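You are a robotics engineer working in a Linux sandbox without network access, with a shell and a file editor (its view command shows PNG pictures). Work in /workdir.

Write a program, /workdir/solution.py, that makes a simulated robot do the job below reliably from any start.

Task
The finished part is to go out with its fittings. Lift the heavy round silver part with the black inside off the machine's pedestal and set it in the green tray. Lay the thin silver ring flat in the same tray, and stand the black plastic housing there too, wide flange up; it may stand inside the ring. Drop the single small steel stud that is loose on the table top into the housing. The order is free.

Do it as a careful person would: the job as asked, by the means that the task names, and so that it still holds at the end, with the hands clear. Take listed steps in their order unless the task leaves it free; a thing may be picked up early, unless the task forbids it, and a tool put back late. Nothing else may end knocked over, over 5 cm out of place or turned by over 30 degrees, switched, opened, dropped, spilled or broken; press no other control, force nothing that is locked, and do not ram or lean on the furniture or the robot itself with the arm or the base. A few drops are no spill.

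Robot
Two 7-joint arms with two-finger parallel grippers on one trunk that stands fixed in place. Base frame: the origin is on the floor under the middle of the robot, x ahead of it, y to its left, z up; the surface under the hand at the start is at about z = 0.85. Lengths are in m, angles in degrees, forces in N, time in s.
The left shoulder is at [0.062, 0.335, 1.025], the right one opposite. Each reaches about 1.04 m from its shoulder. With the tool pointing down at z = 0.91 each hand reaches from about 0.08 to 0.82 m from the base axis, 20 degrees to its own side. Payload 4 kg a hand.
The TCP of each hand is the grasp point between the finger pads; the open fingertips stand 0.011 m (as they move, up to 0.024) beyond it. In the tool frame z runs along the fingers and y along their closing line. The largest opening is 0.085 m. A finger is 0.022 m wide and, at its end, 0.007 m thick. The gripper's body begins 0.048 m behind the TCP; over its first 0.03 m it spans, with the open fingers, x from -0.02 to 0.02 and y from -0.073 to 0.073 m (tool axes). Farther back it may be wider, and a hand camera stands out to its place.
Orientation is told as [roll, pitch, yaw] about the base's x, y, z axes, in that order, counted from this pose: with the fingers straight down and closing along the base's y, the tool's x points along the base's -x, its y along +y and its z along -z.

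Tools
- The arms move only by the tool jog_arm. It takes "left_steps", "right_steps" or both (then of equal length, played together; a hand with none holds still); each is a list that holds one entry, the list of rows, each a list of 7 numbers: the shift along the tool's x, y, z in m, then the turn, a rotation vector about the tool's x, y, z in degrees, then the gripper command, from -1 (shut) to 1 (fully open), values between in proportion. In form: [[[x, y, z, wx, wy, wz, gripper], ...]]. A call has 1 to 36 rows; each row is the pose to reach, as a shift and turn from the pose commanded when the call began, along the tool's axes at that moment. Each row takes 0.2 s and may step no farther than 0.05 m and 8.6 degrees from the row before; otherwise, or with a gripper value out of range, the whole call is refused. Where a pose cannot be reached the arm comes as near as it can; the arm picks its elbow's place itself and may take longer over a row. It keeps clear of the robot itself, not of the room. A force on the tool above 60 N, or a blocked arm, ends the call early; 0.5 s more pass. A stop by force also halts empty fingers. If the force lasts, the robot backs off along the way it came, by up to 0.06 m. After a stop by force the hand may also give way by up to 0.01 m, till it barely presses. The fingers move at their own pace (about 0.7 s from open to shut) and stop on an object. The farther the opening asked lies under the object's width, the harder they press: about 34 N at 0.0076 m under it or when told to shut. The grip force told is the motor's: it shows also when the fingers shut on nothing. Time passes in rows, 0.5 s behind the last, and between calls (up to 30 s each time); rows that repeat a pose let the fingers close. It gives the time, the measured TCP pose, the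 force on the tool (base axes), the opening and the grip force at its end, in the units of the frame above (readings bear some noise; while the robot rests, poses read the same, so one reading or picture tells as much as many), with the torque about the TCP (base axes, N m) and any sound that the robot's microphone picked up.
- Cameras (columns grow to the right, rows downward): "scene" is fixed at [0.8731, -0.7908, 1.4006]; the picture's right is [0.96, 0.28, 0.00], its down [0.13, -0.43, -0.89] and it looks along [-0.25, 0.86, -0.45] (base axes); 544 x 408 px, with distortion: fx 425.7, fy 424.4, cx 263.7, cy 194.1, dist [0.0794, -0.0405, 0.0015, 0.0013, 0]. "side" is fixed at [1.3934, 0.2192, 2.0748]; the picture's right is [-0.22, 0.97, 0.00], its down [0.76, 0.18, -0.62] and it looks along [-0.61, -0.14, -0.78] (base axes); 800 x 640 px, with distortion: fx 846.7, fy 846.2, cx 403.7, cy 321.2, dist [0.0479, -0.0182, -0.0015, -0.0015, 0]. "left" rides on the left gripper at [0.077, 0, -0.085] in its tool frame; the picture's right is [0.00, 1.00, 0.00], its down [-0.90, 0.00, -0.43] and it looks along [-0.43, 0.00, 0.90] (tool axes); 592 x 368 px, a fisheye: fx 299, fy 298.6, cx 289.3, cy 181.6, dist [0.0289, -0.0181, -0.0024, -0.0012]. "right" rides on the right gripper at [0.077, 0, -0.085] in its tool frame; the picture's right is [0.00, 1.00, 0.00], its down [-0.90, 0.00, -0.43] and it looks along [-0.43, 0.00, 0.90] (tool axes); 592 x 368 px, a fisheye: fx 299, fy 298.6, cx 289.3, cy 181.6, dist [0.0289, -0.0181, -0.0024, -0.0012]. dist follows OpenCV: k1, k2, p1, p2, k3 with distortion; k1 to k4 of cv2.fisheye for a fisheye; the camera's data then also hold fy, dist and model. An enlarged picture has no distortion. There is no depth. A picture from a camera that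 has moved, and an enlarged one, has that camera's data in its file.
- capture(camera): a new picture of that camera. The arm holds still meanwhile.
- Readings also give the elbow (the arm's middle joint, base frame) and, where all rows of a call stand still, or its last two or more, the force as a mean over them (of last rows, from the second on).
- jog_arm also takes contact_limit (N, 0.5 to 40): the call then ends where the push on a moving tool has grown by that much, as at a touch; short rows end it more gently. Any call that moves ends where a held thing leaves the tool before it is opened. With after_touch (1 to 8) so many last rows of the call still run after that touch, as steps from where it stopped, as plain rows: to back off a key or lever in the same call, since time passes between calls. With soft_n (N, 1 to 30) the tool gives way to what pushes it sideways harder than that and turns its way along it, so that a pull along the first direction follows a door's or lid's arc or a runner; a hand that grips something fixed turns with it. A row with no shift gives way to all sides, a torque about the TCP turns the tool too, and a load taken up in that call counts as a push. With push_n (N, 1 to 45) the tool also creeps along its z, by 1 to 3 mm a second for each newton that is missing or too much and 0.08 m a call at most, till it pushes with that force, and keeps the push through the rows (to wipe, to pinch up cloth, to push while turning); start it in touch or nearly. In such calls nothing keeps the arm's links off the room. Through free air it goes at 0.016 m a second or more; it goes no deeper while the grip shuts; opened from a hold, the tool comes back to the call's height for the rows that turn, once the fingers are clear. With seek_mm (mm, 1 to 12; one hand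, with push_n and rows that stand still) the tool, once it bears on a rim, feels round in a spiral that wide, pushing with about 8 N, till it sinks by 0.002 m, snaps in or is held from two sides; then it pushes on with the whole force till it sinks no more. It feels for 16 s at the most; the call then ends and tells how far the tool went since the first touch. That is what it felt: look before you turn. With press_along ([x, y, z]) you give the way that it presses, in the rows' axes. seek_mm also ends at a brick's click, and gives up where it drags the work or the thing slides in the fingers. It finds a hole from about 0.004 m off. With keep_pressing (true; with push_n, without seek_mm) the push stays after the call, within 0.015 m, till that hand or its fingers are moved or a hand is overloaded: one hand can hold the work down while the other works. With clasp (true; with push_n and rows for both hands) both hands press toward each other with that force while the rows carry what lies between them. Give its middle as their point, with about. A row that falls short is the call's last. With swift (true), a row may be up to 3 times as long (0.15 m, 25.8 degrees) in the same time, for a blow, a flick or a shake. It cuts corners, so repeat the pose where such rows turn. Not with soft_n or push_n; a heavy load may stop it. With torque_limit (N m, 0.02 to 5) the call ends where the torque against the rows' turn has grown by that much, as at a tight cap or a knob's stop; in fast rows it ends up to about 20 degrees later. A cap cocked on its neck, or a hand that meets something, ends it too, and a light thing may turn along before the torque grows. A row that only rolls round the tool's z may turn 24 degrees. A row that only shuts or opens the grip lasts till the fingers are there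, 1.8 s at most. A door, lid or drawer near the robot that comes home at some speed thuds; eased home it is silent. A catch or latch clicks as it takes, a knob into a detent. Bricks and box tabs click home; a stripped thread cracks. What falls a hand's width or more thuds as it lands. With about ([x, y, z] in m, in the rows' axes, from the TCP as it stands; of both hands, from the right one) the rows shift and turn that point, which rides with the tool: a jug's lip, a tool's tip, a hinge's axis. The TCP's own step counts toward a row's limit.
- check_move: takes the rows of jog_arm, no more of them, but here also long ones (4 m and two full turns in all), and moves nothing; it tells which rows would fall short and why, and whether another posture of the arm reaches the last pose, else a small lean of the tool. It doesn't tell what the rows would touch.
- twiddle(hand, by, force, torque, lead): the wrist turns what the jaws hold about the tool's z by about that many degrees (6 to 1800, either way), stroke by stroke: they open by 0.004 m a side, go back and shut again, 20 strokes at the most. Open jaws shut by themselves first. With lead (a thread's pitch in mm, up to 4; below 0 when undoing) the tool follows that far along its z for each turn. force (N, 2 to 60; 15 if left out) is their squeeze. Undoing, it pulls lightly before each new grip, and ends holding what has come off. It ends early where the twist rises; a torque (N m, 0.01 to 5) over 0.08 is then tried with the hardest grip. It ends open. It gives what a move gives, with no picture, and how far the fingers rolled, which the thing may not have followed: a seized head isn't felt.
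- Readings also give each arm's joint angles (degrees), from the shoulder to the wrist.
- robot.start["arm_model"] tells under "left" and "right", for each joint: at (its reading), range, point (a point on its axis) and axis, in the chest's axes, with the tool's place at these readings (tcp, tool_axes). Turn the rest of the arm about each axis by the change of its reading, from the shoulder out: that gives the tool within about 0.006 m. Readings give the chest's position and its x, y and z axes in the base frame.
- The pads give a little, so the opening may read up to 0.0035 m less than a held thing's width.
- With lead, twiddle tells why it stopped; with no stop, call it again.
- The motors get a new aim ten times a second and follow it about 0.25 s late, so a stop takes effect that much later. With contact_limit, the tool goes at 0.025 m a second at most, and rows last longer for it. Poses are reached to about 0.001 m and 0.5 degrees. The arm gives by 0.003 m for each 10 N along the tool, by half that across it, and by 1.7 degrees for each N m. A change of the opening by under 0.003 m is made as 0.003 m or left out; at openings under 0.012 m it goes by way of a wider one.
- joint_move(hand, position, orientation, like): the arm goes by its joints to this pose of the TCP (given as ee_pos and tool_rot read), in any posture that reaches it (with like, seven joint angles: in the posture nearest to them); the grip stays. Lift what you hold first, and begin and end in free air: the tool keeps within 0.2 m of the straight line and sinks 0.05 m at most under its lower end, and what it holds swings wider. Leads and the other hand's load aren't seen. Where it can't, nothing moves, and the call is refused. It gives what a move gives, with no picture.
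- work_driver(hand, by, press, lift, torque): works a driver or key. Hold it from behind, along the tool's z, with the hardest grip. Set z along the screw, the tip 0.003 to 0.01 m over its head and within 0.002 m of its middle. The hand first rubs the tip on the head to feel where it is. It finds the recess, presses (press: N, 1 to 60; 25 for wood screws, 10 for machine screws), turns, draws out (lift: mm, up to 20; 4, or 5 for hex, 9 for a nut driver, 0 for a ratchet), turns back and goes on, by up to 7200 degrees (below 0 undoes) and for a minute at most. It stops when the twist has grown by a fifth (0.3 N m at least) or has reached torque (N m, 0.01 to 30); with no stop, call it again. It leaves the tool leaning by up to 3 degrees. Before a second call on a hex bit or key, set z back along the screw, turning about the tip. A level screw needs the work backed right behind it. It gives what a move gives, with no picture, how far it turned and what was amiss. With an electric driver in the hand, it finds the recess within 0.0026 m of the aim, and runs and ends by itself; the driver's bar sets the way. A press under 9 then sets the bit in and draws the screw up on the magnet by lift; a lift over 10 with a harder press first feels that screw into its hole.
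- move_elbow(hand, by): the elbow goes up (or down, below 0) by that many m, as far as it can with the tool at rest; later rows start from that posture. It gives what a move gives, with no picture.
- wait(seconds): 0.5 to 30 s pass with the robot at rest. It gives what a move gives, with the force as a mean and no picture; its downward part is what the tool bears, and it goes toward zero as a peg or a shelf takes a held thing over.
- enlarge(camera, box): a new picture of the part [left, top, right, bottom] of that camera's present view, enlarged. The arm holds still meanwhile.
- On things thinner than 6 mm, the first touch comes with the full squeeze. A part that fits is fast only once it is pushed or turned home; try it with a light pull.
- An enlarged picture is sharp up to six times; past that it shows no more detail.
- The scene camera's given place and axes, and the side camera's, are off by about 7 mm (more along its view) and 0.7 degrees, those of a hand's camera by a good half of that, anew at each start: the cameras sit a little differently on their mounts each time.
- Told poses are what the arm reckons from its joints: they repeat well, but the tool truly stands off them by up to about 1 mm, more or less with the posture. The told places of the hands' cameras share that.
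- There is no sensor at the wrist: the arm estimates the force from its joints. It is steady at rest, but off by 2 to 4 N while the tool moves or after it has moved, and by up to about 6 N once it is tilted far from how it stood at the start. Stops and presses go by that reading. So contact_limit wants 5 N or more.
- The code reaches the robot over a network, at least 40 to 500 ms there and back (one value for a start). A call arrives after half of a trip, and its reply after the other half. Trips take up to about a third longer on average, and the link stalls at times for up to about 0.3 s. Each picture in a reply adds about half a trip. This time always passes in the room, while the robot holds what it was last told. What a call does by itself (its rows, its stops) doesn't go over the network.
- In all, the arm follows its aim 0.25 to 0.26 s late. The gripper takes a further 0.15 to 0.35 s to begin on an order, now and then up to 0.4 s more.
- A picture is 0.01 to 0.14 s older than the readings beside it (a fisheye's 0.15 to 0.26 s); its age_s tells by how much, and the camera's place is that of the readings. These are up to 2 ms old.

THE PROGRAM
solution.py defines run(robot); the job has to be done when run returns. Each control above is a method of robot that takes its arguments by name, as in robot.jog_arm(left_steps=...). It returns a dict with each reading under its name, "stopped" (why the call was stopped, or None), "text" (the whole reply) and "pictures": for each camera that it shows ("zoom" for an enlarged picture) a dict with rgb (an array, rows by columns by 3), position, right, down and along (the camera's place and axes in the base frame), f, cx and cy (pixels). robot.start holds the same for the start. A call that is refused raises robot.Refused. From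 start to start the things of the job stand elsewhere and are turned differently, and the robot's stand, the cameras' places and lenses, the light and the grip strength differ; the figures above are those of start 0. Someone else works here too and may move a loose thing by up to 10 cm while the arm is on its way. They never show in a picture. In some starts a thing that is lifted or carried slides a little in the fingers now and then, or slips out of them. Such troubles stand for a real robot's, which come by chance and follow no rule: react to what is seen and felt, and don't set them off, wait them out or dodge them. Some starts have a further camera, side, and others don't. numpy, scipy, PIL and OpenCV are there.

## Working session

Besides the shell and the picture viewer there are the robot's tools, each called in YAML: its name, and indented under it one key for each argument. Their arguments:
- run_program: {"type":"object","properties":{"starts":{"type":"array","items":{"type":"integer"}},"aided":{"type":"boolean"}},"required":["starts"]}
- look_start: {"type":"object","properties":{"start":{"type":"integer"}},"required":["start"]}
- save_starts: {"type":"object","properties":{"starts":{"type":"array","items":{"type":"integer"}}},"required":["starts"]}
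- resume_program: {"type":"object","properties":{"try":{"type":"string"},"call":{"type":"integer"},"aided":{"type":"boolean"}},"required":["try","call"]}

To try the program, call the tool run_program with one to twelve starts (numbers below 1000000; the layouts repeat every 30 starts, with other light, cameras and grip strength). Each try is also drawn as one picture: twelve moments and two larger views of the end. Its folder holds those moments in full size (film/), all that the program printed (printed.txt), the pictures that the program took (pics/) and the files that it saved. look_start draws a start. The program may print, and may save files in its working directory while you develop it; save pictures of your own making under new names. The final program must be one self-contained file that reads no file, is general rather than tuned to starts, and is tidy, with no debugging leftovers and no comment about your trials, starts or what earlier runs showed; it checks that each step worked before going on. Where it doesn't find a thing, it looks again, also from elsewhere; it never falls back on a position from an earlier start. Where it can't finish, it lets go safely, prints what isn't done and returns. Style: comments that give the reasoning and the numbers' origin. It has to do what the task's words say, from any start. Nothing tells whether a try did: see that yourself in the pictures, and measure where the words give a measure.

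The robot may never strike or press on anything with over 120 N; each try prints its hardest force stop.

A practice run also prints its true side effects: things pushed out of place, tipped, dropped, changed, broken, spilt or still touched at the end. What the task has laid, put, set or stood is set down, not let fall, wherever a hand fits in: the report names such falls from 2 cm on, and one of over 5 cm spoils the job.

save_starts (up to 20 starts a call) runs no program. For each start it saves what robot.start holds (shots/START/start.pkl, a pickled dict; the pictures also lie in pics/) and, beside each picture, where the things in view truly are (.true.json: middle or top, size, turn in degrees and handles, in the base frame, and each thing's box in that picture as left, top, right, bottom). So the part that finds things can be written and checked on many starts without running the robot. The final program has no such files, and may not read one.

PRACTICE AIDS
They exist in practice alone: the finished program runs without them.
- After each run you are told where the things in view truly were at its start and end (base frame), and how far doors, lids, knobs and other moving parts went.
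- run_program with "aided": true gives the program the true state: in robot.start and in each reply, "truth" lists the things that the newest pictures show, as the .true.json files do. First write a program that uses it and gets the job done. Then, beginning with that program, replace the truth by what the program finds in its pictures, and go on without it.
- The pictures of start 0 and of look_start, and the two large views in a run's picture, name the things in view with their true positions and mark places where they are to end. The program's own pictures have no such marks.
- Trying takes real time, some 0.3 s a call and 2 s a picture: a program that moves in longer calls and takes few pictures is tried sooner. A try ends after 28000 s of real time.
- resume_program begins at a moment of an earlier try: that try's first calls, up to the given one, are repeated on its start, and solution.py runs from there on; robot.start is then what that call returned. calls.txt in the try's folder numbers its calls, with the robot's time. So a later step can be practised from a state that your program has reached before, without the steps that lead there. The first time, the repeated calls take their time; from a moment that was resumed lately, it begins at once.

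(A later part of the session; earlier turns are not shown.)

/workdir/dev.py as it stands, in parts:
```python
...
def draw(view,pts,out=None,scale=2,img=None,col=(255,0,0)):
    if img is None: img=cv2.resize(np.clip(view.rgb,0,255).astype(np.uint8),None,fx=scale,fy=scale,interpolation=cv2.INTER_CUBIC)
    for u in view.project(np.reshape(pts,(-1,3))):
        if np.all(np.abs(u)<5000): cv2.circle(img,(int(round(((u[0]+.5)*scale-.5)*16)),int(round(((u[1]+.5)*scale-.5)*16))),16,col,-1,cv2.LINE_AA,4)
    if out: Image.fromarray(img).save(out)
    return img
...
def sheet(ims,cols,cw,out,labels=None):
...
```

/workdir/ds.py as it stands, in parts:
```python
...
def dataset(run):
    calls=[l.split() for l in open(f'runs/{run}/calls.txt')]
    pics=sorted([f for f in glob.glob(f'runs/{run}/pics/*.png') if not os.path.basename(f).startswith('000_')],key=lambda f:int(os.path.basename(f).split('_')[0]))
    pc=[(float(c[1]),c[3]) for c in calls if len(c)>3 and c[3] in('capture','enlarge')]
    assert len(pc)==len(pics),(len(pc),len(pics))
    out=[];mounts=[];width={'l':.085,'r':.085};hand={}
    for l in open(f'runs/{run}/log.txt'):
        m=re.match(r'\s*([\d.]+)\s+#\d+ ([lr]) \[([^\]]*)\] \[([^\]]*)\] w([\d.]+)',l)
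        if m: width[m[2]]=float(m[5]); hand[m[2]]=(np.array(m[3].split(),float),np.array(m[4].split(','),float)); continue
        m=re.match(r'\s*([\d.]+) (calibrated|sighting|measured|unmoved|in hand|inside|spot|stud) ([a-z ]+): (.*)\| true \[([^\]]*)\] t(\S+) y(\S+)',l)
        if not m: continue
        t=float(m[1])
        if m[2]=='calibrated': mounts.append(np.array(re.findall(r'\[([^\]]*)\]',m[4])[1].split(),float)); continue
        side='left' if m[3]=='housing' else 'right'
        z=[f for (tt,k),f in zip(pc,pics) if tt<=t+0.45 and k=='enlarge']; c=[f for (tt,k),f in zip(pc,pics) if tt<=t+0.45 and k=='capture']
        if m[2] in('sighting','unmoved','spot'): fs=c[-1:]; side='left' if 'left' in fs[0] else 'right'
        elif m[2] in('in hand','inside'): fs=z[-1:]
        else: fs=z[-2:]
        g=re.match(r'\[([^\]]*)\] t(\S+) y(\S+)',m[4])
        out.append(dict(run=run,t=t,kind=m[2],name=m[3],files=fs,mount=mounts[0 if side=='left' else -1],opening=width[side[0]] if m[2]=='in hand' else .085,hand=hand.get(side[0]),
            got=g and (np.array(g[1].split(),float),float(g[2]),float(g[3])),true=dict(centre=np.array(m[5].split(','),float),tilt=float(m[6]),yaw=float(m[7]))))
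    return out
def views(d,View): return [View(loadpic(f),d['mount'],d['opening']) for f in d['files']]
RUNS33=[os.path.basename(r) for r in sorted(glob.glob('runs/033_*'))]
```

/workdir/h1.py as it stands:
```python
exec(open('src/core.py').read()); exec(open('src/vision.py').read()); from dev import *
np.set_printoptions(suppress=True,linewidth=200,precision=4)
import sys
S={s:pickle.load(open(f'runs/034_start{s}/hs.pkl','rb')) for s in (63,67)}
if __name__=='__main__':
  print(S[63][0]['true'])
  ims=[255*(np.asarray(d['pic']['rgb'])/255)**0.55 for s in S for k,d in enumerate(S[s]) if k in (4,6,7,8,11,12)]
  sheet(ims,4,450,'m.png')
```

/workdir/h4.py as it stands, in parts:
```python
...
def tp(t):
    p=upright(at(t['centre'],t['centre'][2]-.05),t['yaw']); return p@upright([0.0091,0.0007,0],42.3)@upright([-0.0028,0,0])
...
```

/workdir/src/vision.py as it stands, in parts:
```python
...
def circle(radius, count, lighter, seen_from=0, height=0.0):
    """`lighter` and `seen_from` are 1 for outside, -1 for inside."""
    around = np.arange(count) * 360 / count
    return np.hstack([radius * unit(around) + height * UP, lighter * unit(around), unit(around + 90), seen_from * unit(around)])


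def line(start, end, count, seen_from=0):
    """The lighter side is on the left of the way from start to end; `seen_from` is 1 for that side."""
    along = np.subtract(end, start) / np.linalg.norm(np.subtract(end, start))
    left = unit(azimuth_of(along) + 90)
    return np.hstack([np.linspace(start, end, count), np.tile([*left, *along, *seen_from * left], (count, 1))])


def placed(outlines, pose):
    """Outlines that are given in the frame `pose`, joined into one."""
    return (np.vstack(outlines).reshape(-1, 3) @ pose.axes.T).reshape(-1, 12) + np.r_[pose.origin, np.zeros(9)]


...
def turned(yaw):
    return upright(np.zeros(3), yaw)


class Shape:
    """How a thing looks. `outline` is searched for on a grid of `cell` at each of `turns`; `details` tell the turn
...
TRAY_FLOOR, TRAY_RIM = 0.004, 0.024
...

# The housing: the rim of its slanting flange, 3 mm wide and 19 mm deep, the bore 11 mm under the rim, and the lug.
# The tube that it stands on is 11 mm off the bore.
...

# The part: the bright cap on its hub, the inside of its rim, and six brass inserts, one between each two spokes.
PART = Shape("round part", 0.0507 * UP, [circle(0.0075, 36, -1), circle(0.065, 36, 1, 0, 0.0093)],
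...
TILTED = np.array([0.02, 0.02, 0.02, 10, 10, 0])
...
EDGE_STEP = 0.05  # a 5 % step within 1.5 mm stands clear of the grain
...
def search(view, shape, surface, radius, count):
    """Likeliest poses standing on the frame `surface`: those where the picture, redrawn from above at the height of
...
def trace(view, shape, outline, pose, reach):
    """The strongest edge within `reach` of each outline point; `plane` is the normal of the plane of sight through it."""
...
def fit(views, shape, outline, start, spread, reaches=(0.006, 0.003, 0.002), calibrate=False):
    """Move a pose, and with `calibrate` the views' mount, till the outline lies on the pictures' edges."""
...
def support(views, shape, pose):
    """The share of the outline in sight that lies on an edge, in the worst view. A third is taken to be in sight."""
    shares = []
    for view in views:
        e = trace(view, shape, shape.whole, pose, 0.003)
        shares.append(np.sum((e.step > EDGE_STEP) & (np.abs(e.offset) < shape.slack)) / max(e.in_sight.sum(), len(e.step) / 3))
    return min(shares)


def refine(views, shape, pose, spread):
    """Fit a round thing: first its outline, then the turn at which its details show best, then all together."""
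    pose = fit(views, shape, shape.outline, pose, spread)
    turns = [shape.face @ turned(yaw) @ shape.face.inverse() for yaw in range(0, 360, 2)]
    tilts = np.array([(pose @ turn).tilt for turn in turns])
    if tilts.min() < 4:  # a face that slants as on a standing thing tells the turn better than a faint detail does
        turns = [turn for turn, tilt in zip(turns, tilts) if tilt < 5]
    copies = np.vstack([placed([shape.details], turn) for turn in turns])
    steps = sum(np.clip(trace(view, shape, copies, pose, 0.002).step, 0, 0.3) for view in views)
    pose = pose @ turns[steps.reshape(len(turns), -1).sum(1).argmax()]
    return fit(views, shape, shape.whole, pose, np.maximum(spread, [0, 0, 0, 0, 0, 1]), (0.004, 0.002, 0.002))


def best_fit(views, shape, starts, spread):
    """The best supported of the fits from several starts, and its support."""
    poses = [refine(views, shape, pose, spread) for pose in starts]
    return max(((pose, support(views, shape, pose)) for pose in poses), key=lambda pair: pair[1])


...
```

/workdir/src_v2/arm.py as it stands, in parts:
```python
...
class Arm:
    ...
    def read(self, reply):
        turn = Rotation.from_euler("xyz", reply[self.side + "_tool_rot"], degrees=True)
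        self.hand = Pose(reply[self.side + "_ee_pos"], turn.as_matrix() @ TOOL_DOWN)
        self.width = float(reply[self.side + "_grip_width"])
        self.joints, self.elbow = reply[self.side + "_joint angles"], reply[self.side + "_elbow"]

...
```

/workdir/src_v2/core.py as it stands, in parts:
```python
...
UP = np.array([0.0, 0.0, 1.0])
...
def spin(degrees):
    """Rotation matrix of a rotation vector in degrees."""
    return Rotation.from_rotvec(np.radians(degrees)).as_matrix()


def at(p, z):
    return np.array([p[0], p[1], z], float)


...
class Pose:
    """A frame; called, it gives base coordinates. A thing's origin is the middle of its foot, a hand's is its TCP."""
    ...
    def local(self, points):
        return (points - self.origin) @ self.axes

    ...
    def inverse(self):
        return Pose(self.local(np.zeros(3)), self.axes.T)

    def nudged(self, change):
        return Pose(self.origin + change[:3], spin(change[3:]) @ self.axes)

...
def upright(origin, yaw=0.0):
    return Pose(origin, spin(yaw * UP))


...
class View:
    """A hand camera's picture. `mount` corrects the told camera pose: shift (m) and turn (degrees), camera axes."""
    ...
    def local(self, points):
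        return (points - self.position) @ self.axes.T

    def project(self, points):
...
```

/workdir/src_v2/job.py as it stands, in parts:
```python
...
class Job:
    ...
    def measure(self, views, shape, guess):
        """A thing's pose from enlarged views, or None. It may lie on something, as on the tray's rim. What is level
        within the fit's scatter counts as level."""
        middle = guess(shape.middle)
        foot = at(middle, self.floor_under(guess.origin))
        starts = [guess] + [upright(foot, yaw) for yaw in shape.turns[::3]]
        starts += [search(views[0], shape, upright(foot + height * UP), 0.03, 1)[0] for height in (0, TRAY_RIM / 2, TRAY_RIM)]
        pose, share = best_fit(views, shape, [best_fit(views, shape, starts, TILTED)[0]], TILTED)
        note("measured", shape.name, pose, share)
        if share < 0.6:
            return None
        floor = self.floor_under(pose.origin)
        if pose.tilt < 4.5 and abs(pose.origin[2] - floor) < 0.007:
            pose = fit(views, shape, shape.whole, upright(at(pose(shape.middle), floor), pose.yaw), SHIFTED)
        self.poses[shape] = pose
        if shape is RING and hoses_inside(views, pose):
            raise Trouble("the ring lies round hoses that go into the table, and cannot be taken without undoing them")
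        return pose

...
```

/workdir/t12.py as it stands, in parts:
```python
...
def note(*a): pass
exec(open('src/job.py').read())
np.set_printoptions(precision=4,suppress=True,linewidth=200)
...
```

```bash
cd /workdir && python3 - <<'E'
s=open('ds.py').read()
s=s.replace("""z=[f for (tt,k),f in zip(pc,pics) if tt<=t+0.45 and k=='enlarge']; c=[f for (tt,k),f in zip(pc,pics) if tt<=t+0.45 and k=='capture']""",
"""upto=lambda kind:(lambda L:[f for tt,f in L[:1+next((i for i,(tt,f) in enumerate(L) if tt>t-0.15),len(L))]])([(tt,f) for (tt,k),f in zip(pc,pics) if k==kind])
        z,c=upto('enlarge'),upto('capture')""")
open('ds.py','w').write(s)
E
sed -i 's/Pool(8)/Pool(2)/' h4.py; time OMP_NUM_THREADS=1 python3 h4.py measured
```

```text
60  168.4 measured  true t   0 | t  2.3 dy    2.6 top [-0.7  0.7  0.7] foot z   0.8 share 0.70 | old t3.5
60  222.2 measured  true t   0 | t  2.8 dy    2.9 top [0.4 0.6 1.4] foot z   1.5 share 0.60 | old t4.9
033_start60 267.7 no sighting
60  321.8 measured  true t   0 | t  3.0 dy    2.8 top [-0.4  1.4  1.4] foot z   1.6 share 0.62 | old t1.8
61  155.5 measured  true t   0 | t  1.9 dy   -0.6 top [-1.6 -0.4  1.6] foot z   1.6 share 0.67 | old t5.4
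61  194.1 measured  true t   0 | t  1.5 dy    0.1 top [-1.6 -0.9  1.6] foot z   1.6 share 0.68 | old t5.0
61  239.5 measured  true t  13 | t  3.8 dy   31.1 top [ 3.  -4.5  2. ] foot z   8.3 share 0.60 | old t4.5
61  281.0 measured  true t  13 | t  1.0 dy   39.1 top [ 4.2 -2.7  2.2] foot z   9.1 share 0.47 | old t2.5
61  325.4 measured  true t   0 | t  1.4 dy   -0.4 top [-2.5 -0.3  1.4] foot z   1.4 share 0.62 | old t2.3
62  173.5 measured  true t   0 | t  0.7 dy    2.2 top [-1.3 -0.6  1.6] foot z   1.6 share 0.51 | old t3.1
62  225.7 measured  true t   0 | t  1.0 dy    1.7 top [-0.7 -0.7  1.5] foot z   1.6 share 0.45 | old t4.0
62  347.2 measured  true t   0 | t  2.4 dy    2.8 top [-1.7  0.8  1.4] foot z   1.5 share 0.59 | old t3.6
63  158.7 measured  true t   0 | t  0.3 dy    0.7 top [-0.3 -0.1  0.3] foot z   0.3 share 0.68 | old t2.3
63  209.5 measured  true t   0 | t  0.4 dy    1.5 top [-0.4 -0.5  0.5] foot z   0.5 share 0.62 | old t1.2
65  173.9 measured  true t   0 | t  0.4 dy    1.4 top [-1.5 -0.5  0.5] foot z   0.5 share 0.51 | old t12.0
65  215.4 measured  true t  16 | t 18.2 dy    0.7 top [5.2 7.3 1.1] foot z  13.4 share 0.58 | old t9.0
65  254.2 measured  true t   0 | t  2.7 dy    0.9 top [-1.1  0.9  1.5] foot z   1.5 share 0.66 | old t15.2
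65  279.7 measured  true t   0 | t  2.6 dy    1.1 top [-1.   0.7  1.8] foot z   1.8 share 0.66 | old t15.8
65  324.8 measured  true t   2 | t  0.9 dy    1.0 top [-1.8 -0.7  1.1] foot z   2.1 share 0.69 | old t5.3
65  458.1 measured  true t   0 | t  0.6 dy    0.8 top [-1.6 -0.6  1. ] foot z   1.0 share 0.59 | old t5.9
65  497.4 measured  true t   0 | t  0.8 dy    0.5 top [-1.  -0.   1.2] foot z   1.2 share 0.55 | old t6.9
65  537.8 measured  true t   0 | t  0.9 dy    0.4 top [-0.8 -0.5  1.3] foot z   1.3 share 0.60 | old t7.5
65  576.9 measured  true t   0 | t  0.7 dy    0.2 top [-1.2 -0.6  1.1] foot z   1.1 share 0.53 | old t7.3
033_start65 616.4 no sighting
033_start66 185.3 no sighting
033_start66 242.1 no sighting
67  141.7 measured  true t   0 | t  0.3 dy    0.3 top [-0.5 -0.2  1.2] foot z   1.2 share 0.68 | old t3.7
67  186.2 measured  true t   0 | t  0.2 dy    0.7 top [-0.4 -0.6  1.4] foot z   1.4 share 0.61 | old t2.2
68  174.6 measured  true t   0 | t  0.4 dy    1.9 top [0.2 0.2 0.6] foot z   0.6 share 0.74 | old t2.7
033_start68 202.8 no sighting
68  257.9 measured  true t   0 | t  0.9 dy    1.1 top [ 0.5 -0.   1. ] foot z   1.0 share 0.67 | old t2.8
69  177.2 measured  true t   0 | t  0.5 dy    0.3 top [-1.4 -0.1  1.4] foot z   1.4 share 0.70 | old t3.5
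69  205.8 measured  true t   0 | t  0.6 dy    0.3 top [-1.4  0.2  1. ] foot z   1.0 share 0.69 | old t4.4
033_start69 261.9 no sighting
70  163.4 measured  true t   0 | t  1.2 dy   -0.3 top [-0.9  0.1  2.1] foot z   2.1 share 0.69 | old t2.0
70  212.4 measured  true t   0 | t  0.7 dy    0.7 top [0.  0.3 1.7] foot z   1.6 share 0.62 | old t1.4
71  174.7 measured  true t   0 | t  0.2 dy    0.4 top [-0.7  0.1  1.1] foot z   1.1 share 0.66 | old t2.2
71  230.5 measured  true t   0 | t  0.4 dy    1.6 top [ 0.3 -0.   1.3] foot z   1.3 share 0.66 | old t1.6
033_start73 153.4 no sighting
033_start73 201.8 no sighting
real	0m37.124s
user	1m8.138s
sys	0m0.750s
```

```bash
cd /workdir && python3 - <<'E'
s=open('src/vision.py').read()
a=s.index("# The housing: the rim"); b=s.index("# The part: the bright cap")
s=s[:a]+'''# The housing: the rim of its slanting flange, 3 mm wide and 19 mm deep, the bore 11 mm under the rim, and on the rim
# a lug and four clips. The tube that it stands on is 11 mm off the bore.
LUG_SIDE, TUBE = 138, np.array([-0.009, 0.006, 0])
LUG = [line([0.074, 0.0105, 0], [0.084, 0.006, 0], 6), line([0.0858, 0.004, 0], [0.0858, -0.004, 0], 4),
       line([0.084, -0.006, 0], [0.074, -0.0105, 0], 6)]
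CLIP = [line([0.0685, 0.006, 0], [0.067, 0.006, 0], 2), line([0.066, 0.004, 0], [0.066, -0.004, 0], 4),
        line([0.067, -0.006, 0], [0.0685, -0.006, 0], 2)]
HOUSING = Shape("housing", [0.0028, 0, 0.083], cell=0.0025, slant=14.9, turns=range(0, 360, 30), slack=0.0012,
                outline=[circle(0.069, 48, 1, -1), circle(0.072, 48, 1, -1), circle(0.072, 48, 1, 1, -0.019),
                         circle(0.0405, 72, 1, 0, -0.011)],
                details=[placed(LUG, turned(LUG_SIDE))] + [placed(CLIP, turned(side)) for side in (18.5, 73.5, 213, 248)])

'''+s[b:]
open('src/vision.py','w').write(s)
E
cat > h5.py <<'E'
from h4 import *
def one(d):
    V=views(d,View); T=tp(d['true']); shape=HOUSING
    if d['true']['tilt']>3: return None
    pose=fit(V,shape,shape.outline,T,TILTED)
    r=[]
    for reach,clip in ((0.002,0.3),(0.001,0.3),(0.001,0.15)):
      for det in (shape.details[:16],shape.details):
        turns = [shape.face @ turned(yaw) @ shape.face.inverse() for yaw in range(0, 360, 2)]
        copies = np.vstack([placed([det], turn) for turn in turns])
        st = sum(np.clip(trace(view, shape, copies, pose, reach).step, 0, clip) for view in V).reshape(180,-1).sum(1)
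        st=(st-np.median(st)); good=max(st[:3].max(),st[-2:].max()); bad=st[6:-5].max()
        r.append(bad/good)
    sup=[]
    pose=fit(V,shape,shape.whole,T,np.maximum(TILTED,1*np.eye(6)[5]))
    for reach in (0.003,0.0022,0.0018):
      for p in (pose,pose.nudged([.004,0,0,0,0,0])):
        sh=[]
        for v in V:
            e=trace(v,shape,shape.whole,p,reach); sh.append(np.sum((e.step > EDGE_STEP) & (np.abs(e.offset) < shape.slack)) / max(e.in_sight.sum(), len(e.step) / 3))
        sup.append(min(sh))
    return r+sup+[pose.tilt]
D=[d for r in RUNS33 for d in dataset(r) if d['name']=='housing']
for kind in ('measured','sighting','unmoved'):
    R=np.array([r for r in Pool(2).map(one,[d for d in D if d['kind']==kind]) if r])
    print(kind,len(R)); print(np.round(np.percentile(R,[0,10,50,90,100],axis=0),2))
E
OMP_NUM_THREADS=1 python3 h5.py
```

```text
measured 36
[[0.15 0.13 0.13 0.16 0.19 0.15 0.4  0.19 0.44 0.25 0.47 0.29 0.44]
 [0.18 0.19 0.18 0.17 0.25 0.17 0.61 0.22 0.64 0.27 0.66 0.3  0.57]
 [0.49 0.28 0.46 0.26 0.48 0.26 0.69 0.24 0.77 0.31 0.8  0.33 1.28]
 [1.32 0.43 1.19 0.4  1.19 0.4  0.73 0.27 0.83 0.33 0.86 0.36 1.99]
 [2.57 0.51 3.58 0.49 2.39 0.53 0.74 0.3  0.87 0.37 0.9  0.4  2.58]]
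sighting 36
[[ -87.52    0.16 -506.43    0.16 -288.94    0.18    0.54    0.12    0.57    0.13    0.61    0.18    0.81]
 [ -12.06    0.29   -6.18    0.26   -3.51    0.24    0.56    0.14    0.59    0.16    0.65    0.2     1.48]
 [   1.23    0.59    1.39    0.53    1.27    0.46    0.6     0.18    0.64    0.2     0.69    0.25    2.67]
 [   7.79    1.19    7.33    0.86    5.37    0.67    0.65    0.22    0.69    0.24    0.76    0.3     4.15]
 [  14.12    1.78   50.4     1.03   69.68    0.85    0.72    0.25    0.77    0.27    0.84    0.32    6.14]]
unmoved 36
[[-14.3    0.33 -17.99   0.28 -10.73   0.29   0.47   0.13   0.5    0.18   0.56   0.22   0.24]
 [ -6.09   0.49  -7.85   0.31  -4.24   0.36   0.59   0.18   0.64   0.22   0.66   0.24   0.42]
 [  0.66   0.7    0.56   0.44   0.6    0.54   0.66   0.23   0.72   0.27   0.76   0.3    0.92]
 [  2.26   1.12   2.07   0.74   2.59   0.84   0.73   0.28   0.83   0.34   0.86   0.36   1.38]
 [   nan   2.4     nan   2.08    nan   1.34   0.75   0.32   0.85   0.36   0.9    0.38   1.88]]/workdir/h5.py:13: RuntimeWarning: divide by zero encountered in scalar divide
  r.append(bad/good)
numpy/lib/_function_base_impl.py:4671: RuntimeWarning: invalid value encountered in subtract
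  diff_b_a = subtract(b, a)
```

```bash
cd /workdir && python3 - <<'E'
s=open('src/vision.py').read()
s=s.replace('''    tilts = np.array([(pose @ turn).tilt for turn in turns])
    if tilts.min() < 4:  # a face that slants as on a standing thing tells the turn better than a faint detail does
        turns = [turn for turn, tilt in zip(turns, tilts) if tilt < 5]
''','')
s=s.replace("trace(view, shape, copies, pose, 0.002)","trace(view, shape, copies, pose, shape.slack)")
s=s.replace("e = trace(view, shape, shape.whole, pose, 0.003)","e = trace(view, shape, shape.whole, pose, shape.slack + 0.001)")
open('src/vision.py','w').write(s)
E
time OMP_NUM_THREADS=1 python3 h4.py measured sighting | sort -k3,3 -s
```

```text
60  168.4 measured  true t   0 | t  1.8 dy    1.3 top [-0.5  0.3  0.9] foot z   1.0 share 0.78 | old t3.5
60  222.2 measured  true t   0 | t  2.3 dy    1.5 top [0.7 0.4 1.3] foot z   1.4 share 0.65 | old t4.9
60  267.7 measured  true t  18 | t 19.1 dy   -0.5 top [-3.   9.5  1.8] foot z  14.6 share 0.71 | old t30.0
60  321.8 measured  true t   0 | t  2.5 dy    1.4 top [-0.2  1.2  1.3] foot z   1.5 share 0.69 | old t1.8
61  155.5 measured  true t   0 | t  2.2 dy   -0.2 top [-1.8 -0.7  1.9] foot z   2.0 share 0.79 | old t5.4
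61  194.1 measured  true t   0 | t  1.9 dy    0.3 top [-1.8 -1.2  1.9] foot z   2.0 share 0.78 | old t5.0
61  239.5 measured  true t  13 | t 12.1 dy   -0.7 top [ 3.2 -5.1  1.8] foot z   9.7 share 0.83 | old t4.5
61  281.0 measured  true t  13 | t 11.2 dy   -0.2 top [ 4.4 -3.1  2. ] foot z  10.4 share 0.56 | old t2.5
61  325.4 measured  true t   0 | t  1.7 dy    0.2 top [-2.5 -0.7  1.7] foot z   1.8 share 0.69 | old t2.3
62  173.5 measured  true t   0 | t  1.3 dy    0.6 top [-1.3 -0.6  1.6] foot z   1.6 share 0.62 | old t3.1
62  225.7 measured  true t   0 | t  2.7 dy    1.0 top [-0.7  0.4  1.8] foot z   2.0 share 0.60 | old t4.0
62  347.2 measured  true t   0 | t  2.7 dy    1.0 top [-1.5  0.8  1.4] foot z   1.6 share 0.63 | old t3.6
63  158.7 measured  true t   0 | t  0.4 dy    0.2 top [-0.1 -0.1  0. ] foot z   0.1 share 0.79 | old t2.3
63  209.5 measured  true t   0 | t  0.7 dy    0.5 top [-0.2 -0.5  0.3] foot z   0.3 share 0.73 | old t1.2
65  173.9 measured  true t   0 | t  1.1 dy    1.9 top [-0.9 -0.   1.3] foot z   1.4 share 0.81 | old t12.0
65  215.4 measured  true t  16 | t 16.8 dy    0.2 top [5.6 6.9 1.9] foot z  13.7 share 0.78 | old t9.0
65  254.2 measured  true t   0 | t  1.1 dy    0.6 top [-0.9 -0.7  1. ] foot z   1.1 share 0.69 | old t15.2
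65  279.7 measured  true t   0 | t  0.6 dy    1.3 top [-0.5 -0.4  1.4] foot z   1.5 share 0.75 | old t15.8
65  324.8 measured  true t   2 | t  1.6 dy    0.8 top [-1.5 -1.   0.9] foot z   2.0 share 0.78 | old t5.3
65  458.1 measured  true t   0 | t  1.7 dy    0.8 top [-1.5 -0.8  1.6] foot z   1.7 share 0.70 | old t5.9
65  497.4 measured  true t   0 | t  2.0 dy    0.2 top [-1.  -0.3  2. ] foot z   2.0 share 0.63 | old t6.9
65  537.8 measured  true t   0 | t  1.6 dy    0.3 top [-0.8 -0.6  1.8] foot z   1.8 share 0.68 | old t7.5
65  576.9 measured  true t   0 | t  1.3 dy    0.4 top [-1.2 -0.8  1.4] foot z   1.4 share 0.64 | old t7.3
67  141.7 measured  true t   0 | t  1.0 dy    0.2 top [-0.8 -0.2  1.4] foot z   1.4 share 0.86 | old t3.7
67  186.2 measured  true t   0 | t  0.7 dy    0.6 top [-0.7 -0.5  1.5] foot z   1.5 share 0.78 | old t2.2
68  174.6 measured  true t   0 | t  0.5 dy    1.2 top [0.4 0.2 0.5] foot z   0.5 share 0.81 | old t2.7
68  202.8 measured  true t   0 | t  0.5 dy    0.7 top [0.6 0.4 0.5] foot z   0.5 share 0.80 | old t2.6
68  257.9 measured  true t   0 | t  1.2 dy    0.4 top [0.6 0.  0.9] foot z   1.0 share 0.70 | old t2.8
69  177.2 measured  true t   0 | t  1.1 dy   -0.0 top [-1.5 -0.2  1.6] foot z   1.7 share 0.82 | old t3.5
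69  205.8 measured  true t   0 | t  1.2 dy   -0.0 top [-1.7  0.1  1.3] foot z   1.4 share 0.85 | old t4.4
69  261.9 measured  true t   0 | t  1.3 dy    0.7 top [-1.   0.2  1.6] foot z   1.7 share 0.74 | old t2.6
70  163.4 measured  true t   0 | t  1.2 dy    0.3 top [-1.2 -0.2  2.5] foot z   2.5 share 0.78 | old t2.0
71  174.7 measured  true t   0 | t  0.6 dy    0.4 top [-0.9  0.1  1.3] foot z   1.3 share 0.86 | old t2.2
71  230.5 measured  true t   0 | t  0.4 dy    1.1 top [ 0.  -0.   1.4] foot z   1.5 share 0.75 | old t1.6
033_start65 616.4 no sighting
033_start66 185.3 no sighting
033_start66 242.1 no sighting
033_start70 212.4 no sighting
033_start73 153.4 no sighting
033_start73 201.8 no sighting
60  157.7 sighting  true t   0 | t  1.7 dy    0.8 top [ 0.2  0.7 -0. ] foot z   0.1 share 0.77 | old t4.6
60  211.6 sighting  true t   0 | t  1.6 dy    1.2 top [ 1.2  0.4 -1.7] foot z  -1.7 share 0.60 | old t11.9
60  257.2 sighting  true t  18 | t 13.9 dy -134.9 top [-2.5 -1.4 -7.3] foot z   2.9 share 0.52 | old t6.3
60  311.3 sighting  true t   0 | t  1.7 dy    1.0 top [ 0.3  0.8 -2.5] foot z  -2.5 share 0.63 | old t21.2
61  146.0 sighting  true t   0 | t 40.8 dy   23.5 top [ 8.1  4.  -4.3] foot z  14.3 share 0.51 | old t2.0
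61  184.6 sighting  true t   0 | t  3.6 dy    0.7 top [-1.2 -1.8  2.1] foot z   2.3 share 0.64 | old t2.4
61  230.1 sighting  true t  13 | t 12.2 dy   -0.6 top [ 3.1 -5.2  0.5] foot z   8.5 share 0.74 | old t8.9
61  271.5 sighting  true t  13 | t 12.1 dy   -0.2 top [ 3.8 -3.8 -2.7] foot z   6.0 share 0.70 | old t4.6
61  316.0 sighting  true t   0 | t  3.3 dy    0.3 top [-1.8 -0.5  1.6] foot z   1.8 share 0.61 | old t4.7
62  162.7 sighting  true t   0 | t  2.1 dy    1.1 top [-0.6 -0.3 -0.4] foot z  -0.3 share 0.68 | old t2.6
62  214.9 sighting  true t   0 | t  4.9 dy   -0.2 top [ 0.2 -0.7 -5.3] foot z  -5.1 share 0.61 | old t9.7
62  336.6 sighting  true t   0 | t 34.3 dy  138.0 top [ 0.8 -4.5 -9.3] foot z   3.7 share 0.52 | old t0.8
63  148.6 sighting  true t   0 | t  1.0 dy    0.0 top [-0.6  0.  -5.3] foot z  -5.2 share 0.65 | old t12.9
63  199.6 sighting  true t   0 | t  2.9 dy   -0.0 top [-0.4 -0.6 -1.9] foot z  -2.0 share 0.64 | old t20.6
65  164.4 sighting  true t   0 | t  2.9 dy    0.8 top [-1.9 -0.3 -4. ] foot z  -3.9 share 0.70 | old t1.3
65  206.1 sighting  true t  16 | t 11.4 dy   -1.0 top [6.  5.2 0.5] foot z  10.3 share 0.61 | old t4.6
65  244.7 sighting  true t   0 | t 26.0 dy    3.0 top [-1.1  6.2 -9. ] foot z  -1.3 share 0.54 | old t2.8
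65  270.3 sighting  true t   0 | t 19.4 dy    2.7 top [-0.3  5.1 -2.9] foot z   1.2 share 0.58 | old t3.0
65  315.4 sighting  true t   2 | t  4.8 dy    0.7 top [-2.   0.8 -8.6] foot z  -7.4 share 0.50 | old t3.0
65  448.7 sighting  true t   0 | t  4.2 dy    0.7 top [-1.1 -0.6 -2.1] foot z  -1.8 share 0.64 | old t1.5
65  487.9 sighting  true t   0 | t  4.1 dy    0.3 top [ 0.1 -0.2 -0.5] foot z  -0.3 share 0.64 | old t17.3
65  527.6 sighting  true t   0 | t  4.1 dy   -0.7 top [ 0.5 -0.5  0.2] foot z   0.5 share 0.66 | old t1.8
65  567.5 sighting  true t   0 | t  2.8 dy   -0.7 top [-0.3 -0.5 -0.7] foot z  -0.5 share 0.66 | old t5.1
65  606.9 sighting  true t   0 | t 14.5 dy   83.2 top [3.9 9.7 0.8] foot z   3.4 share 0.46 | old t15.3
66  173.7 sighting  true t   0 | t 39.6 dy   25.5 top [11.1  1.4 -0.7] foot z  17.1 share 0.49 | old t2.1
66  230.5 sighting  true t   0 | t 23.3 dy  148.1 top [  9.3   4.4 -12.2] foot z  -4.3 share 0.40 | old t4.0
67  132.6 sighting  true t   0 | t  3.1 dy    0.8 top [ 0.  -0.4  1.9] foot z   2.0 share 0.64 | old t3.1
67  177.4 sighting  true t   0 | t  2.3 dy    0.7 top [ 0.4 -0.9  3.4] foot z   3.5 share 0.66 | old t6.3
68  163.4 sighting  true t   0 | t 17.5 dy   -4.0 top [ 1.1 -3.3 -8.1] foot z  -4.6 share 0.56 | old t23.6
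68  191.5 sighting  true t   0 | t 11.2 dy   -0.5 top [ 0.4 -2.2 -7.8] foot z  -6.6 share 0.55 | old t7.5
68  246.8 sighting  true t   0 | t  1.6 dy   -0.1 top [ 0.3  0.1 -4.1] foot z  -4.1 share 0.59 | old t4.8
69  165.9 sighting  true t   0 | t  1.5 dy    0.5 top [-1.  -0.   0.1] foot z   0.2 share 0.62 | old t2.0
69  194.6 sighting  true t   0 | t  3.4 dy    0.7 top [-1.5 -0.   1.8] foot z   2.0 share 0.64 | old t4.3
69  250.7 sighting  true t   0 | t  4.7 dy  -32.2 top [-2.3  1.9 -4.8] foot z  -4.6 share 0.53 | old t6.1
70  153.6 sighting  true t   0 | t  2.7 dy    0.4 top [-0.5 -0.   2.8] foot z   2.9 share 0.67 | old t3.1
70  202.6 sighting  true t   0 | t 25.5 dy  124.5 top [12.1  4.5 -4.5] foot z   4.5 share 0.34 | old t4.2
71  163.2 sighting  true t   0 | t  6.7 dy -178.0 top [ 4.4  4.8 -5.1] foot z  -4.8 share 0.52 | old t3.7
71  219.1 sighting  true t   0 | t  1.4 dy    1.3 top [0.2 0.2 0.2] foot z   0.2 share 0.63 | old t5.5
73  143.9 sighting  true t   0 | t 25.9 dy -151.9 top [10.4  3.5 -9.5] foot z  -0.9 share 0.42 | old t1.7
73  192.1 sighting  true t   0 | t 34.9 dy  156.8 top [16.1  4.9 -7.6] foot z   9.0 share 0.42 | old t6.2
real	0m50.003s
user	1m32.574s
sys	0m4.129s
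```

```bash
cd /workdir && python3 - <<'E'
s=open('src/vision.py').read()
s=s.replace('''    """The best supported of the fits from several starts, and its support."""
    poses = [refine(views, shape, pose, spread) for pose in starts]
''','''    """The best supported of the fits from several starts, each at several turns, and its support."""
    poses = [refine(views, shape, pose @ turned(yaw), spread) for pose in starts for yaw in shape.turns[::2]]
''')
open('src/vision.py','w').write(s)
s=open('src/job.py').read()
s=s.replace('''        starts = [guess] + [upright(foot, yaw) for yaw in shape.turns[::3]]
        starts += [search(views[0], shape, upright(foot + height * UP), 0.03, 1)[0] for height in (0, TRAY_RIM / 2, TRAY_RIM)]
''','''        starts = [guess] + [search(views[0], shape, upright(foot + height * UP), 0.03, 1)[0] for height in (0, TRAY_RIM / 2, TRAY_RIM)]
''')
open('src/job.py','w').write(s)
E
time OMP_NUM_THREADS=1 python3 h4.py sighting measured | sort -k3,3 -s | cut -c1-125
```

```text
60  168.4 measured  true t   0 | t  1.8 dy    1.3 top [-0.5  0.3  0.9] foot z   1.0 share 0.78 | old t3.5
60  222.2 measured  true t   0 | t  2.3 dy    1.5 top [0.7 0.4 1.3] foot z   1.4 share 0.66 | old t4.9
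60  267.7 measured  true t  18 | t 19.1 dy   -0.5 top [-3.   9.5  1.8] foot z  14.6 share 0.71 | old t30.0
60  321.8 measured  true t   0 | t  2.5 dy    1.4 top [-0.2  1.2  1.3] foot z   1.5 share 0.70 | old t1.8
61  155.5 measured  true t   0 | t  2.2 dy   -0.2 top [-1.8 -0.7  1.9] foot z   2.0 share 0.79 | old t5.4
61  194.1 measured  true t   0 | t  1.9 dy    0.3 top [-1.8 -1.2  1.9] foot z   2.0 share 0.78 | old t5.0
61  239.5 measured  true t  13 | t 12.1 dy   -0.7 top [ 3.2 -5.   1.8] foot z   9.7 share 0.84 | old t4.5
61  281.0 measured  true t  13 | t 12.1 dy    0.0 top [ 4.8 -4.3  1.8] foot z  10.5 share 0.81 | old t2.5
61  325.4 measured  true t   0 | t  1.7 dy    0.2 top [-2.5 -0.7  1.7] foot z   1.8 share 0.69 | old t2.3
62  173.5 measured  true t   0 | t  1.3 dy    0.6 top [-1.3 -0.6  1.6] foot z   1.6 share 0.62 | old t3.1
62  225.7 measured  true t   0 | t  2.7 dy    1.0 top [-0.7  0.5  1.7] foot z   1.9 share 0.60 | old t4.0
62  347.2 measured  true t   0 | t  2.7 dy    1.0 top [-1.5  0.8  1.4] foot z   1.6 share 0.64 | old t3.6
63  158.7 measured  true t   0 | t  0.4 dy    0.2 top [-0.1 -0.1  0. ] foot z   0.1 share 0.79 | old t2.3
63  209.5 measured  true t   0 | t  0.7 dy    0.5 top [-0.2 -0.5  0.3] foot z   0.3 share 0.73 | old t1.2
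65  173.9 measured  true t   0 | t  1.1 dy    1.9 top [-0.9 -0.1  1.4] foot z   1.4 share 0.81 | old t12.0
65  215.4 measured  true t  16 | t 16.8 dy    0.2 top [5.6 6.9 1.9] foot z  13.7 share 0.78 | old t9.0
65  254.2 measured  true t   0 | t  1.0 dy    0.7 top [-0.9  0.2  1.3] foot z   1.2 share 0.80 | old t15.2
65  279.7 measured  true t   0 | t  1.2 dy    1.0 top [-0.6  0.3  1.5] foot z   1.5 share 0.79 | old t15.8
65  324.8 measured  true t   2 | t  1.8 dy    0.8 top [-1.5 -1.   0.8] foot z   2.0 share 0.79 | old t5.3
65  458.1 measured  true t   0 | t  1.7 dy    0.8 top [-1.5 -0.8  1.6] foot z   1.7 share 0.70 | old t5.9
65  497.4 measured  true t   0 | t  2.0 dy    0.2 top [-1.  -0.3  2. ] foot z   2.0 share 0.64 | old t6.9
65  537.8 measured  true t   0 | t  1.5 dy   -0.1 top [-1.   0.1  1.9] foot z   1.9 share 0.77 | old t7.5
65  576.9 measured  true t   0 | t  1.9 dy   -0.0 top [-1.5  0.3  1.7] foot z   1.7 share 0.77 | old t7.3
65  616.4 measured  true t   0 | t  1.3 dy   -0.1 top [-0.7  0.8  1.6] foot z   1.6 share 0.82 | old t6.1
66  185.3 measured  true t   0 | t  1.1 dy    0.9 top [-0.7 -0.   1.6] foot z   1.6 share 0.83 | old t2.8
66  242.1 measured  true t   0 | t  1.4 dy    0.0 top [-0.7  0.   1.7] foot z   1.8 share 0.75 | old t3.4
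67  141.7 measured  true t   0 | t  1.0 dy    0.2 top [-0.8 -0.2  1.4] foot z   1.4 share 0.86 | old t3.7
67  186.2 measured  true t   0 | t  0.7 dy    0.6 top [-0.7 -0.5  1.5] foot z   1.5 share 0.78 | old t2.2
68  174.6 measured  true t   0 | t  0.5 dy    1.2 top [0.4 0.2 0.5] foot z   0.5 share 0.81 | old t2.7
68  202.8 measured  true t   0 | t  0.5 dy    0.7 top [0.6 0.4 0.5] foot z   0.5 share 0.80 | old t2.6
68  257.9 measured  true t   0 | t  1.2 dy    0.4 top [0.6 0.  0.9] foot z   1.0 share 0.70 | old t2.8
69  177.2 measured  true t   0 | t  1.1 dy   -0.0 top [-1.5 -0.2  1.6] foot z   1.7 share 0.82 | old t3.5
69  205.8 measured  true t   0 | t  1.2 dy   -0.0 top [-1.7  0.1  1.3] foot z   1.4 share 0.85 | old t4.4
69  261.9 measured  true t   0 | t  1.3 dy    0.7 top [-0.9  0.2  1.6] foot z   1.7 share 0.74 | old t2.6
70  163.4 measured  true t   0 | t  1.1 dy    0.3 top [-1.2 -0.2  2.5] foot z   2.5 share 0.78 | old t2.0
70  212.4 measured  true t   0 | t  1.2 dy    0.7 top [-0.4  0.3  2.3] foot z   2.3 share 0.72 | old t1.4
71  174.7 measured  true t   0 | t  0.6 dy    0.4 top [-0.9  0.1  1.3] foot z   1.3 share 0.86 | old t2.2
71  230.5 measured  true t   0 | t  0.4 dy    1.1 top [ 0.  -0.   1.4] foot z   1.5 share 0.75 | old t1.6
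73  153.4 measured  true t   0 | t  1.6 dy    0.7 top [-0.8 -0.7  2. ] foot z   2.1 share 0.84 | old t3.6
73  201.8 measured  true t   0 | t  1.5 dy    0.6 top [-0.1 -0.9  1.5] foot z   1.5 share 0.74 | old t2.8
60  157.7 sighting  true t   0 | t  1.7 dy    0.8 top [ 0.2  0.7 -0. ] foot z   0.1 share 0.77 | old t4.6
60  211.6 sighting  true t   0 | t  1.4 dy    1.3 top [ 1.3  0.5 -1.4] foot z  -1.4 share 0.60 | old t11.9
60  257.2 sighting  true t  18 | t 18.4 dy   -0.6 top [-3.2  9.2 -1.9] foot z  10.5 share 0.67 | old t6.3
60  311.3 sighting  true t   0 | t  2.3 dy    0.8 top [ 0.3  0.7 -2.6] foot z  -2.6 share 0.63 | old t21.2
61  146.0 sighting  true t   0 | t  4.3 dy    0.2 top [-1.9 -0.5 -0.2] foot z  -0.0 share 0.67 | old t2.0
61  184.6 sighting  true t   0 | t  3.5 dy    0.7 top [-1.1 -1.9  2.1] foot z   2.3 share 0.64 | old t2.4
61  230.1 sighting  true t  13 | t 12.2 dy   -0.6 top [ 3.1 -5.2  0.5] foot z   8.5 share 0.74 | old t8.9
61  271.5 sighting  true t  13 | t 12.1 dy   -0.2 top [ 3.8 -3.8 -2.7] foot z   6.0 share 0.70 | old t4.6
61  316.0 sighting  true t   0 | t  3.2 dy    0.3 top [-1.8 -0.5  1.7] foot z   1.9 share 0.62 | old t4.7
62  162.7 sighting  true t   0 | t  2.1 dy    1.1 top [-0.6 -0.3 -0.4] foot z  -0.3 share 0.69 | old t2.6
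62  214.9 sighting  true t   0 | t  2.9 dy    0.1 top [ 0.3 -0.3 -3.9] foot z  -3.8 share 0.63 | old t9.7
62  336.6 sighting  true t   0 | t  3.8 dy   -0.2 top [-1.3 -0.3 -5. ] foot z  -4.9 share 0.62 | old t0.8
63  148.6 sighting  true t   0 | t  1.0 dy    0.0 top [-0.6  0.  -5.3] foot z  -5.2 share 0.65 | old t12.9
63  199.6 sighting  true t   0 | t  2.2 dy    0.2 top [-0.2 -0.5 -1.7] foot z  -1.7 share 0.64 | old t20.6
65  164.4 sighting  true t   0 | t  2.9 dy    0.8 top [-1.9 -0.3 -4. ] foot z  -3.9 share 0.70 | old t1.3
65  206.1 sighting  true t  16 | t 11.0 dy   -1.1 top [6.1 5.2 0.7] foot z  10.5 share 0.62 | old t4.6
65  244.7 sighting  true t   0 | t  4.1 dy    0.4 top [-0.5 -1.2 -2.5] foot z  -2.3 share 0.70 | old t2.8
65  270.3 sighting  true t   0 | t  5.1 dy    0.0 top [-0.8 -0.6 -2.3] foot z  -2.0 share 0.64 | old t3.0
65  315.4 sighting  true t   2 | t  4.4 dy    0.1 top [-0.3 -1.6 -0.5] foot z   0.8 share 0.62 | old t3.0
65  448.7 sighting  true t   0 | t  4.2 dy    0.7 top [-1.1 -0.6 -2.1] foot z  -1.8 share 0.64 | old t1.5
65  487.9 sighting  true t   0 | t  4.1 dy    0.3 top [ 0.1 -0.2 -0.6] foot z  -0.3 share 0.65 | old t17.3
65  527.6 sighting  true t   0 | t  4.1 dy   -0.7 top [ 0.5 -0.5  0.2] foot z   0.6 share 0.66 | old t1.8
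65  567.5 sighting  true t   0 | t  2.6 dy   -0.6 top [-0.3 -0.5 -0.9] foot z  -0.8 share 0.67 | old t5.1
65  606.9 sighting  true t   0 | t  3.3 dy   -0.3 top [ 0.5  0.1 -1. ] foot z  -0.8 share 0.65 | old t15.3
66  173.7 sighting  true t   0 | t  3.1 dy    1.1 top [-0.3  0.2  1.1] foot z   1.3 share 0.62 | old t2.1
66  230.5 sighting  true t   0 | t  2.6 dy   -0.0 top [-0.6  0.1  0.9] foot z   1.0 share 0.63 | old t4.0
67  132.6 sighting  true t   0 | t  3.2 dy    1.0 top [-0.  -0.3  1.6] foot z   1.8 share 0.65 | old t3.1
67  177.4 sighting  true t   0 | t  2.3 dy    0.7 top [ 0.4 -0.9  3.4] foot z   3.5 share 0.66 | old t6.3
68  163.4 sighting  true t   0 | t  3.2 dy    0.5 top [-0.8  0.1 -4. ] foot z  -4.1 share 0.61 | old t23.6
68  191.5 sighting  true t   0 | t  1.7 dy    0.9 top [ 0.5  0.2 -0. ] foot z   0.0 share 0.67 | old t7.5
68  246.8 sighting  true t   0 | t  1.6 dy    0.0 top [ 0.3  0.1 -4.1] foot z  -4.1 share 0.60 | old t4.8
69  165.9 sighting  true t   0 | t  1.4 dy    0.5 top [-1.  -0.   0.1] foot z   0.2 share 0.62 | old t2.0
69  194.6 sighting  true t   0 | t  3.3 dy    0.6 top [-1.5 -0.1  1.8] foot z   1.9 share 0.64 | old t4.3
69  250.7 sighting  true t   0 | t  1.8 dy    0.7 top [-0.4  0.2  3. ] foot z   3.1 share 0.63 | old t6.1
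70  153.6 sighting  true t   0 | t  2.7 dy    0.4 top [-0.5 -0.   2.8] foot z   2.9 share 0.67 | old t3.1
70  202.6 sighting  true t   0 | t  2.0 dy    1.1 top [0.1 0.1 2.5] foot z   2.6 share 0.61 | old t4.2
71  163.2 sighting  true t   0 | t  1.9 dy    0.4 top [-0.8  0.3  0.7] foot z   0.8 share 0.77 | old t3.7
71  219.1 sighting  true t   0 | t  1.1 dy    1.3 top [0.3 0.1 0.8] foot z   0.8 share 0.65 | old t5.5
73  143.9 sighting  true t   0 | t  1.5 dy    0.8 top [-0.1 -1.2  2.9] foot z   3.0 share 0.67 | old t1.7
73  192.1 sighting  true t   0 | t  2.7 dy    0.8 top [ 0.1 -1.1  1.2] foot z   1.3 share 0.58 | old t6.2
real	3m21.573s
user	6m2.783s
sys	0m22.235s
```

```bash
cd /workdir && cat > h6.py <<'E'
from h1 import *
def tp(t):
    p=upright(at(t['centre'],t['centre'][2]-.05),t['yaw']); return p@upright([0.0091,0.0007,0],42.3)@upright([-0.0028,0,0])
VS=[(View(d['pic'],d['mount'],d['opening']),tp(d['true']),s) for s in S for d in S[s]]
def model(x):
    cx,cy,cz,R,sx,sy,w=x
    return placed([circle(R,90,1),circle(R+w,90,-1)],Pose([cx,cy,cz],spin([sx,sy,0])))
def through(v,p,pts):
    F=p@HOUSING.face; c=F.local(v.position); q=F.local(p(pts)); s=(-0.011-c[2])/(q[:,2]-c[2]); h=c+s[:,None]*(q-c)
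    return np.hypot(h[:,0],h[:,1])<0.0385
best=[]
for z0 in (0.052,0.058,0.064):
  x0=np.array([-0.007,0.004,z0,0.036,0,0,0.003]); sc=np.array([.01,.01,.01,.01,8,8,.001]); x=x0.copy()
  for reach in (.005,.004,.003,.002,.0015,.001,.001):
    E=[trace(v,HOUSING,model(x),p,reach) for v,p,s in VS]
    M=[(e.step>0.1)&through(v,p,model(x)[:,:3]) for e,(v,p,s) in zip(E,VS)]
    def res(z):
        o=model(x0+z*sc)
        return np.concatenate([(v.local(p(o[:,:3]))*e.plane).sum(1)[m]/(reach/4) for (v,p,s),e,m in zip(VS,E,M)]+[z*.3])
    z=least_squares(res,(x-x0)/sc,loss='cauchy').x; x=x0+z*sc
  print(x,len(res(z)),np.median(np.abs(res(z)))*reach/4); best.append((len(res(z)),x))
x=max(best,key=lambda b:b[0])[1]
ims=[]
for k in (0,3,4,6,8,14,17,18):
    v,p,s=VS[k]; o=model(x)[:90]; im=draw(v,p(o[:,:3]),img=(255*(np.asarray(v.picture['rgb'])/255)**.5).astype(np.uint8),scale=1)
    c=v.project(p(HOUSING.middle)).astype(int); r=im.shape[0]//4; ims.append(im[max(c[1]-r,0):c[1]+r,max(c[0]-r,0):c[0]+r])
sheet(ims,4,400,'m.png')
E
python3 h6.py
```

```text
[-0.0087  0.0016  0.0494  0.0392 -2.6961 -4.0311  0.0081] 768 0.00048801362903787065
[-0.0063  0.0051  0.067   0.0385 -0.653  -0.6535  0.0037] 1804 0.0003577732516775977
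[-0.0063  0.0053  0.0679  0.0385  0.5123  0.5243  0.0037] 1783 0.0003527248443899872
```

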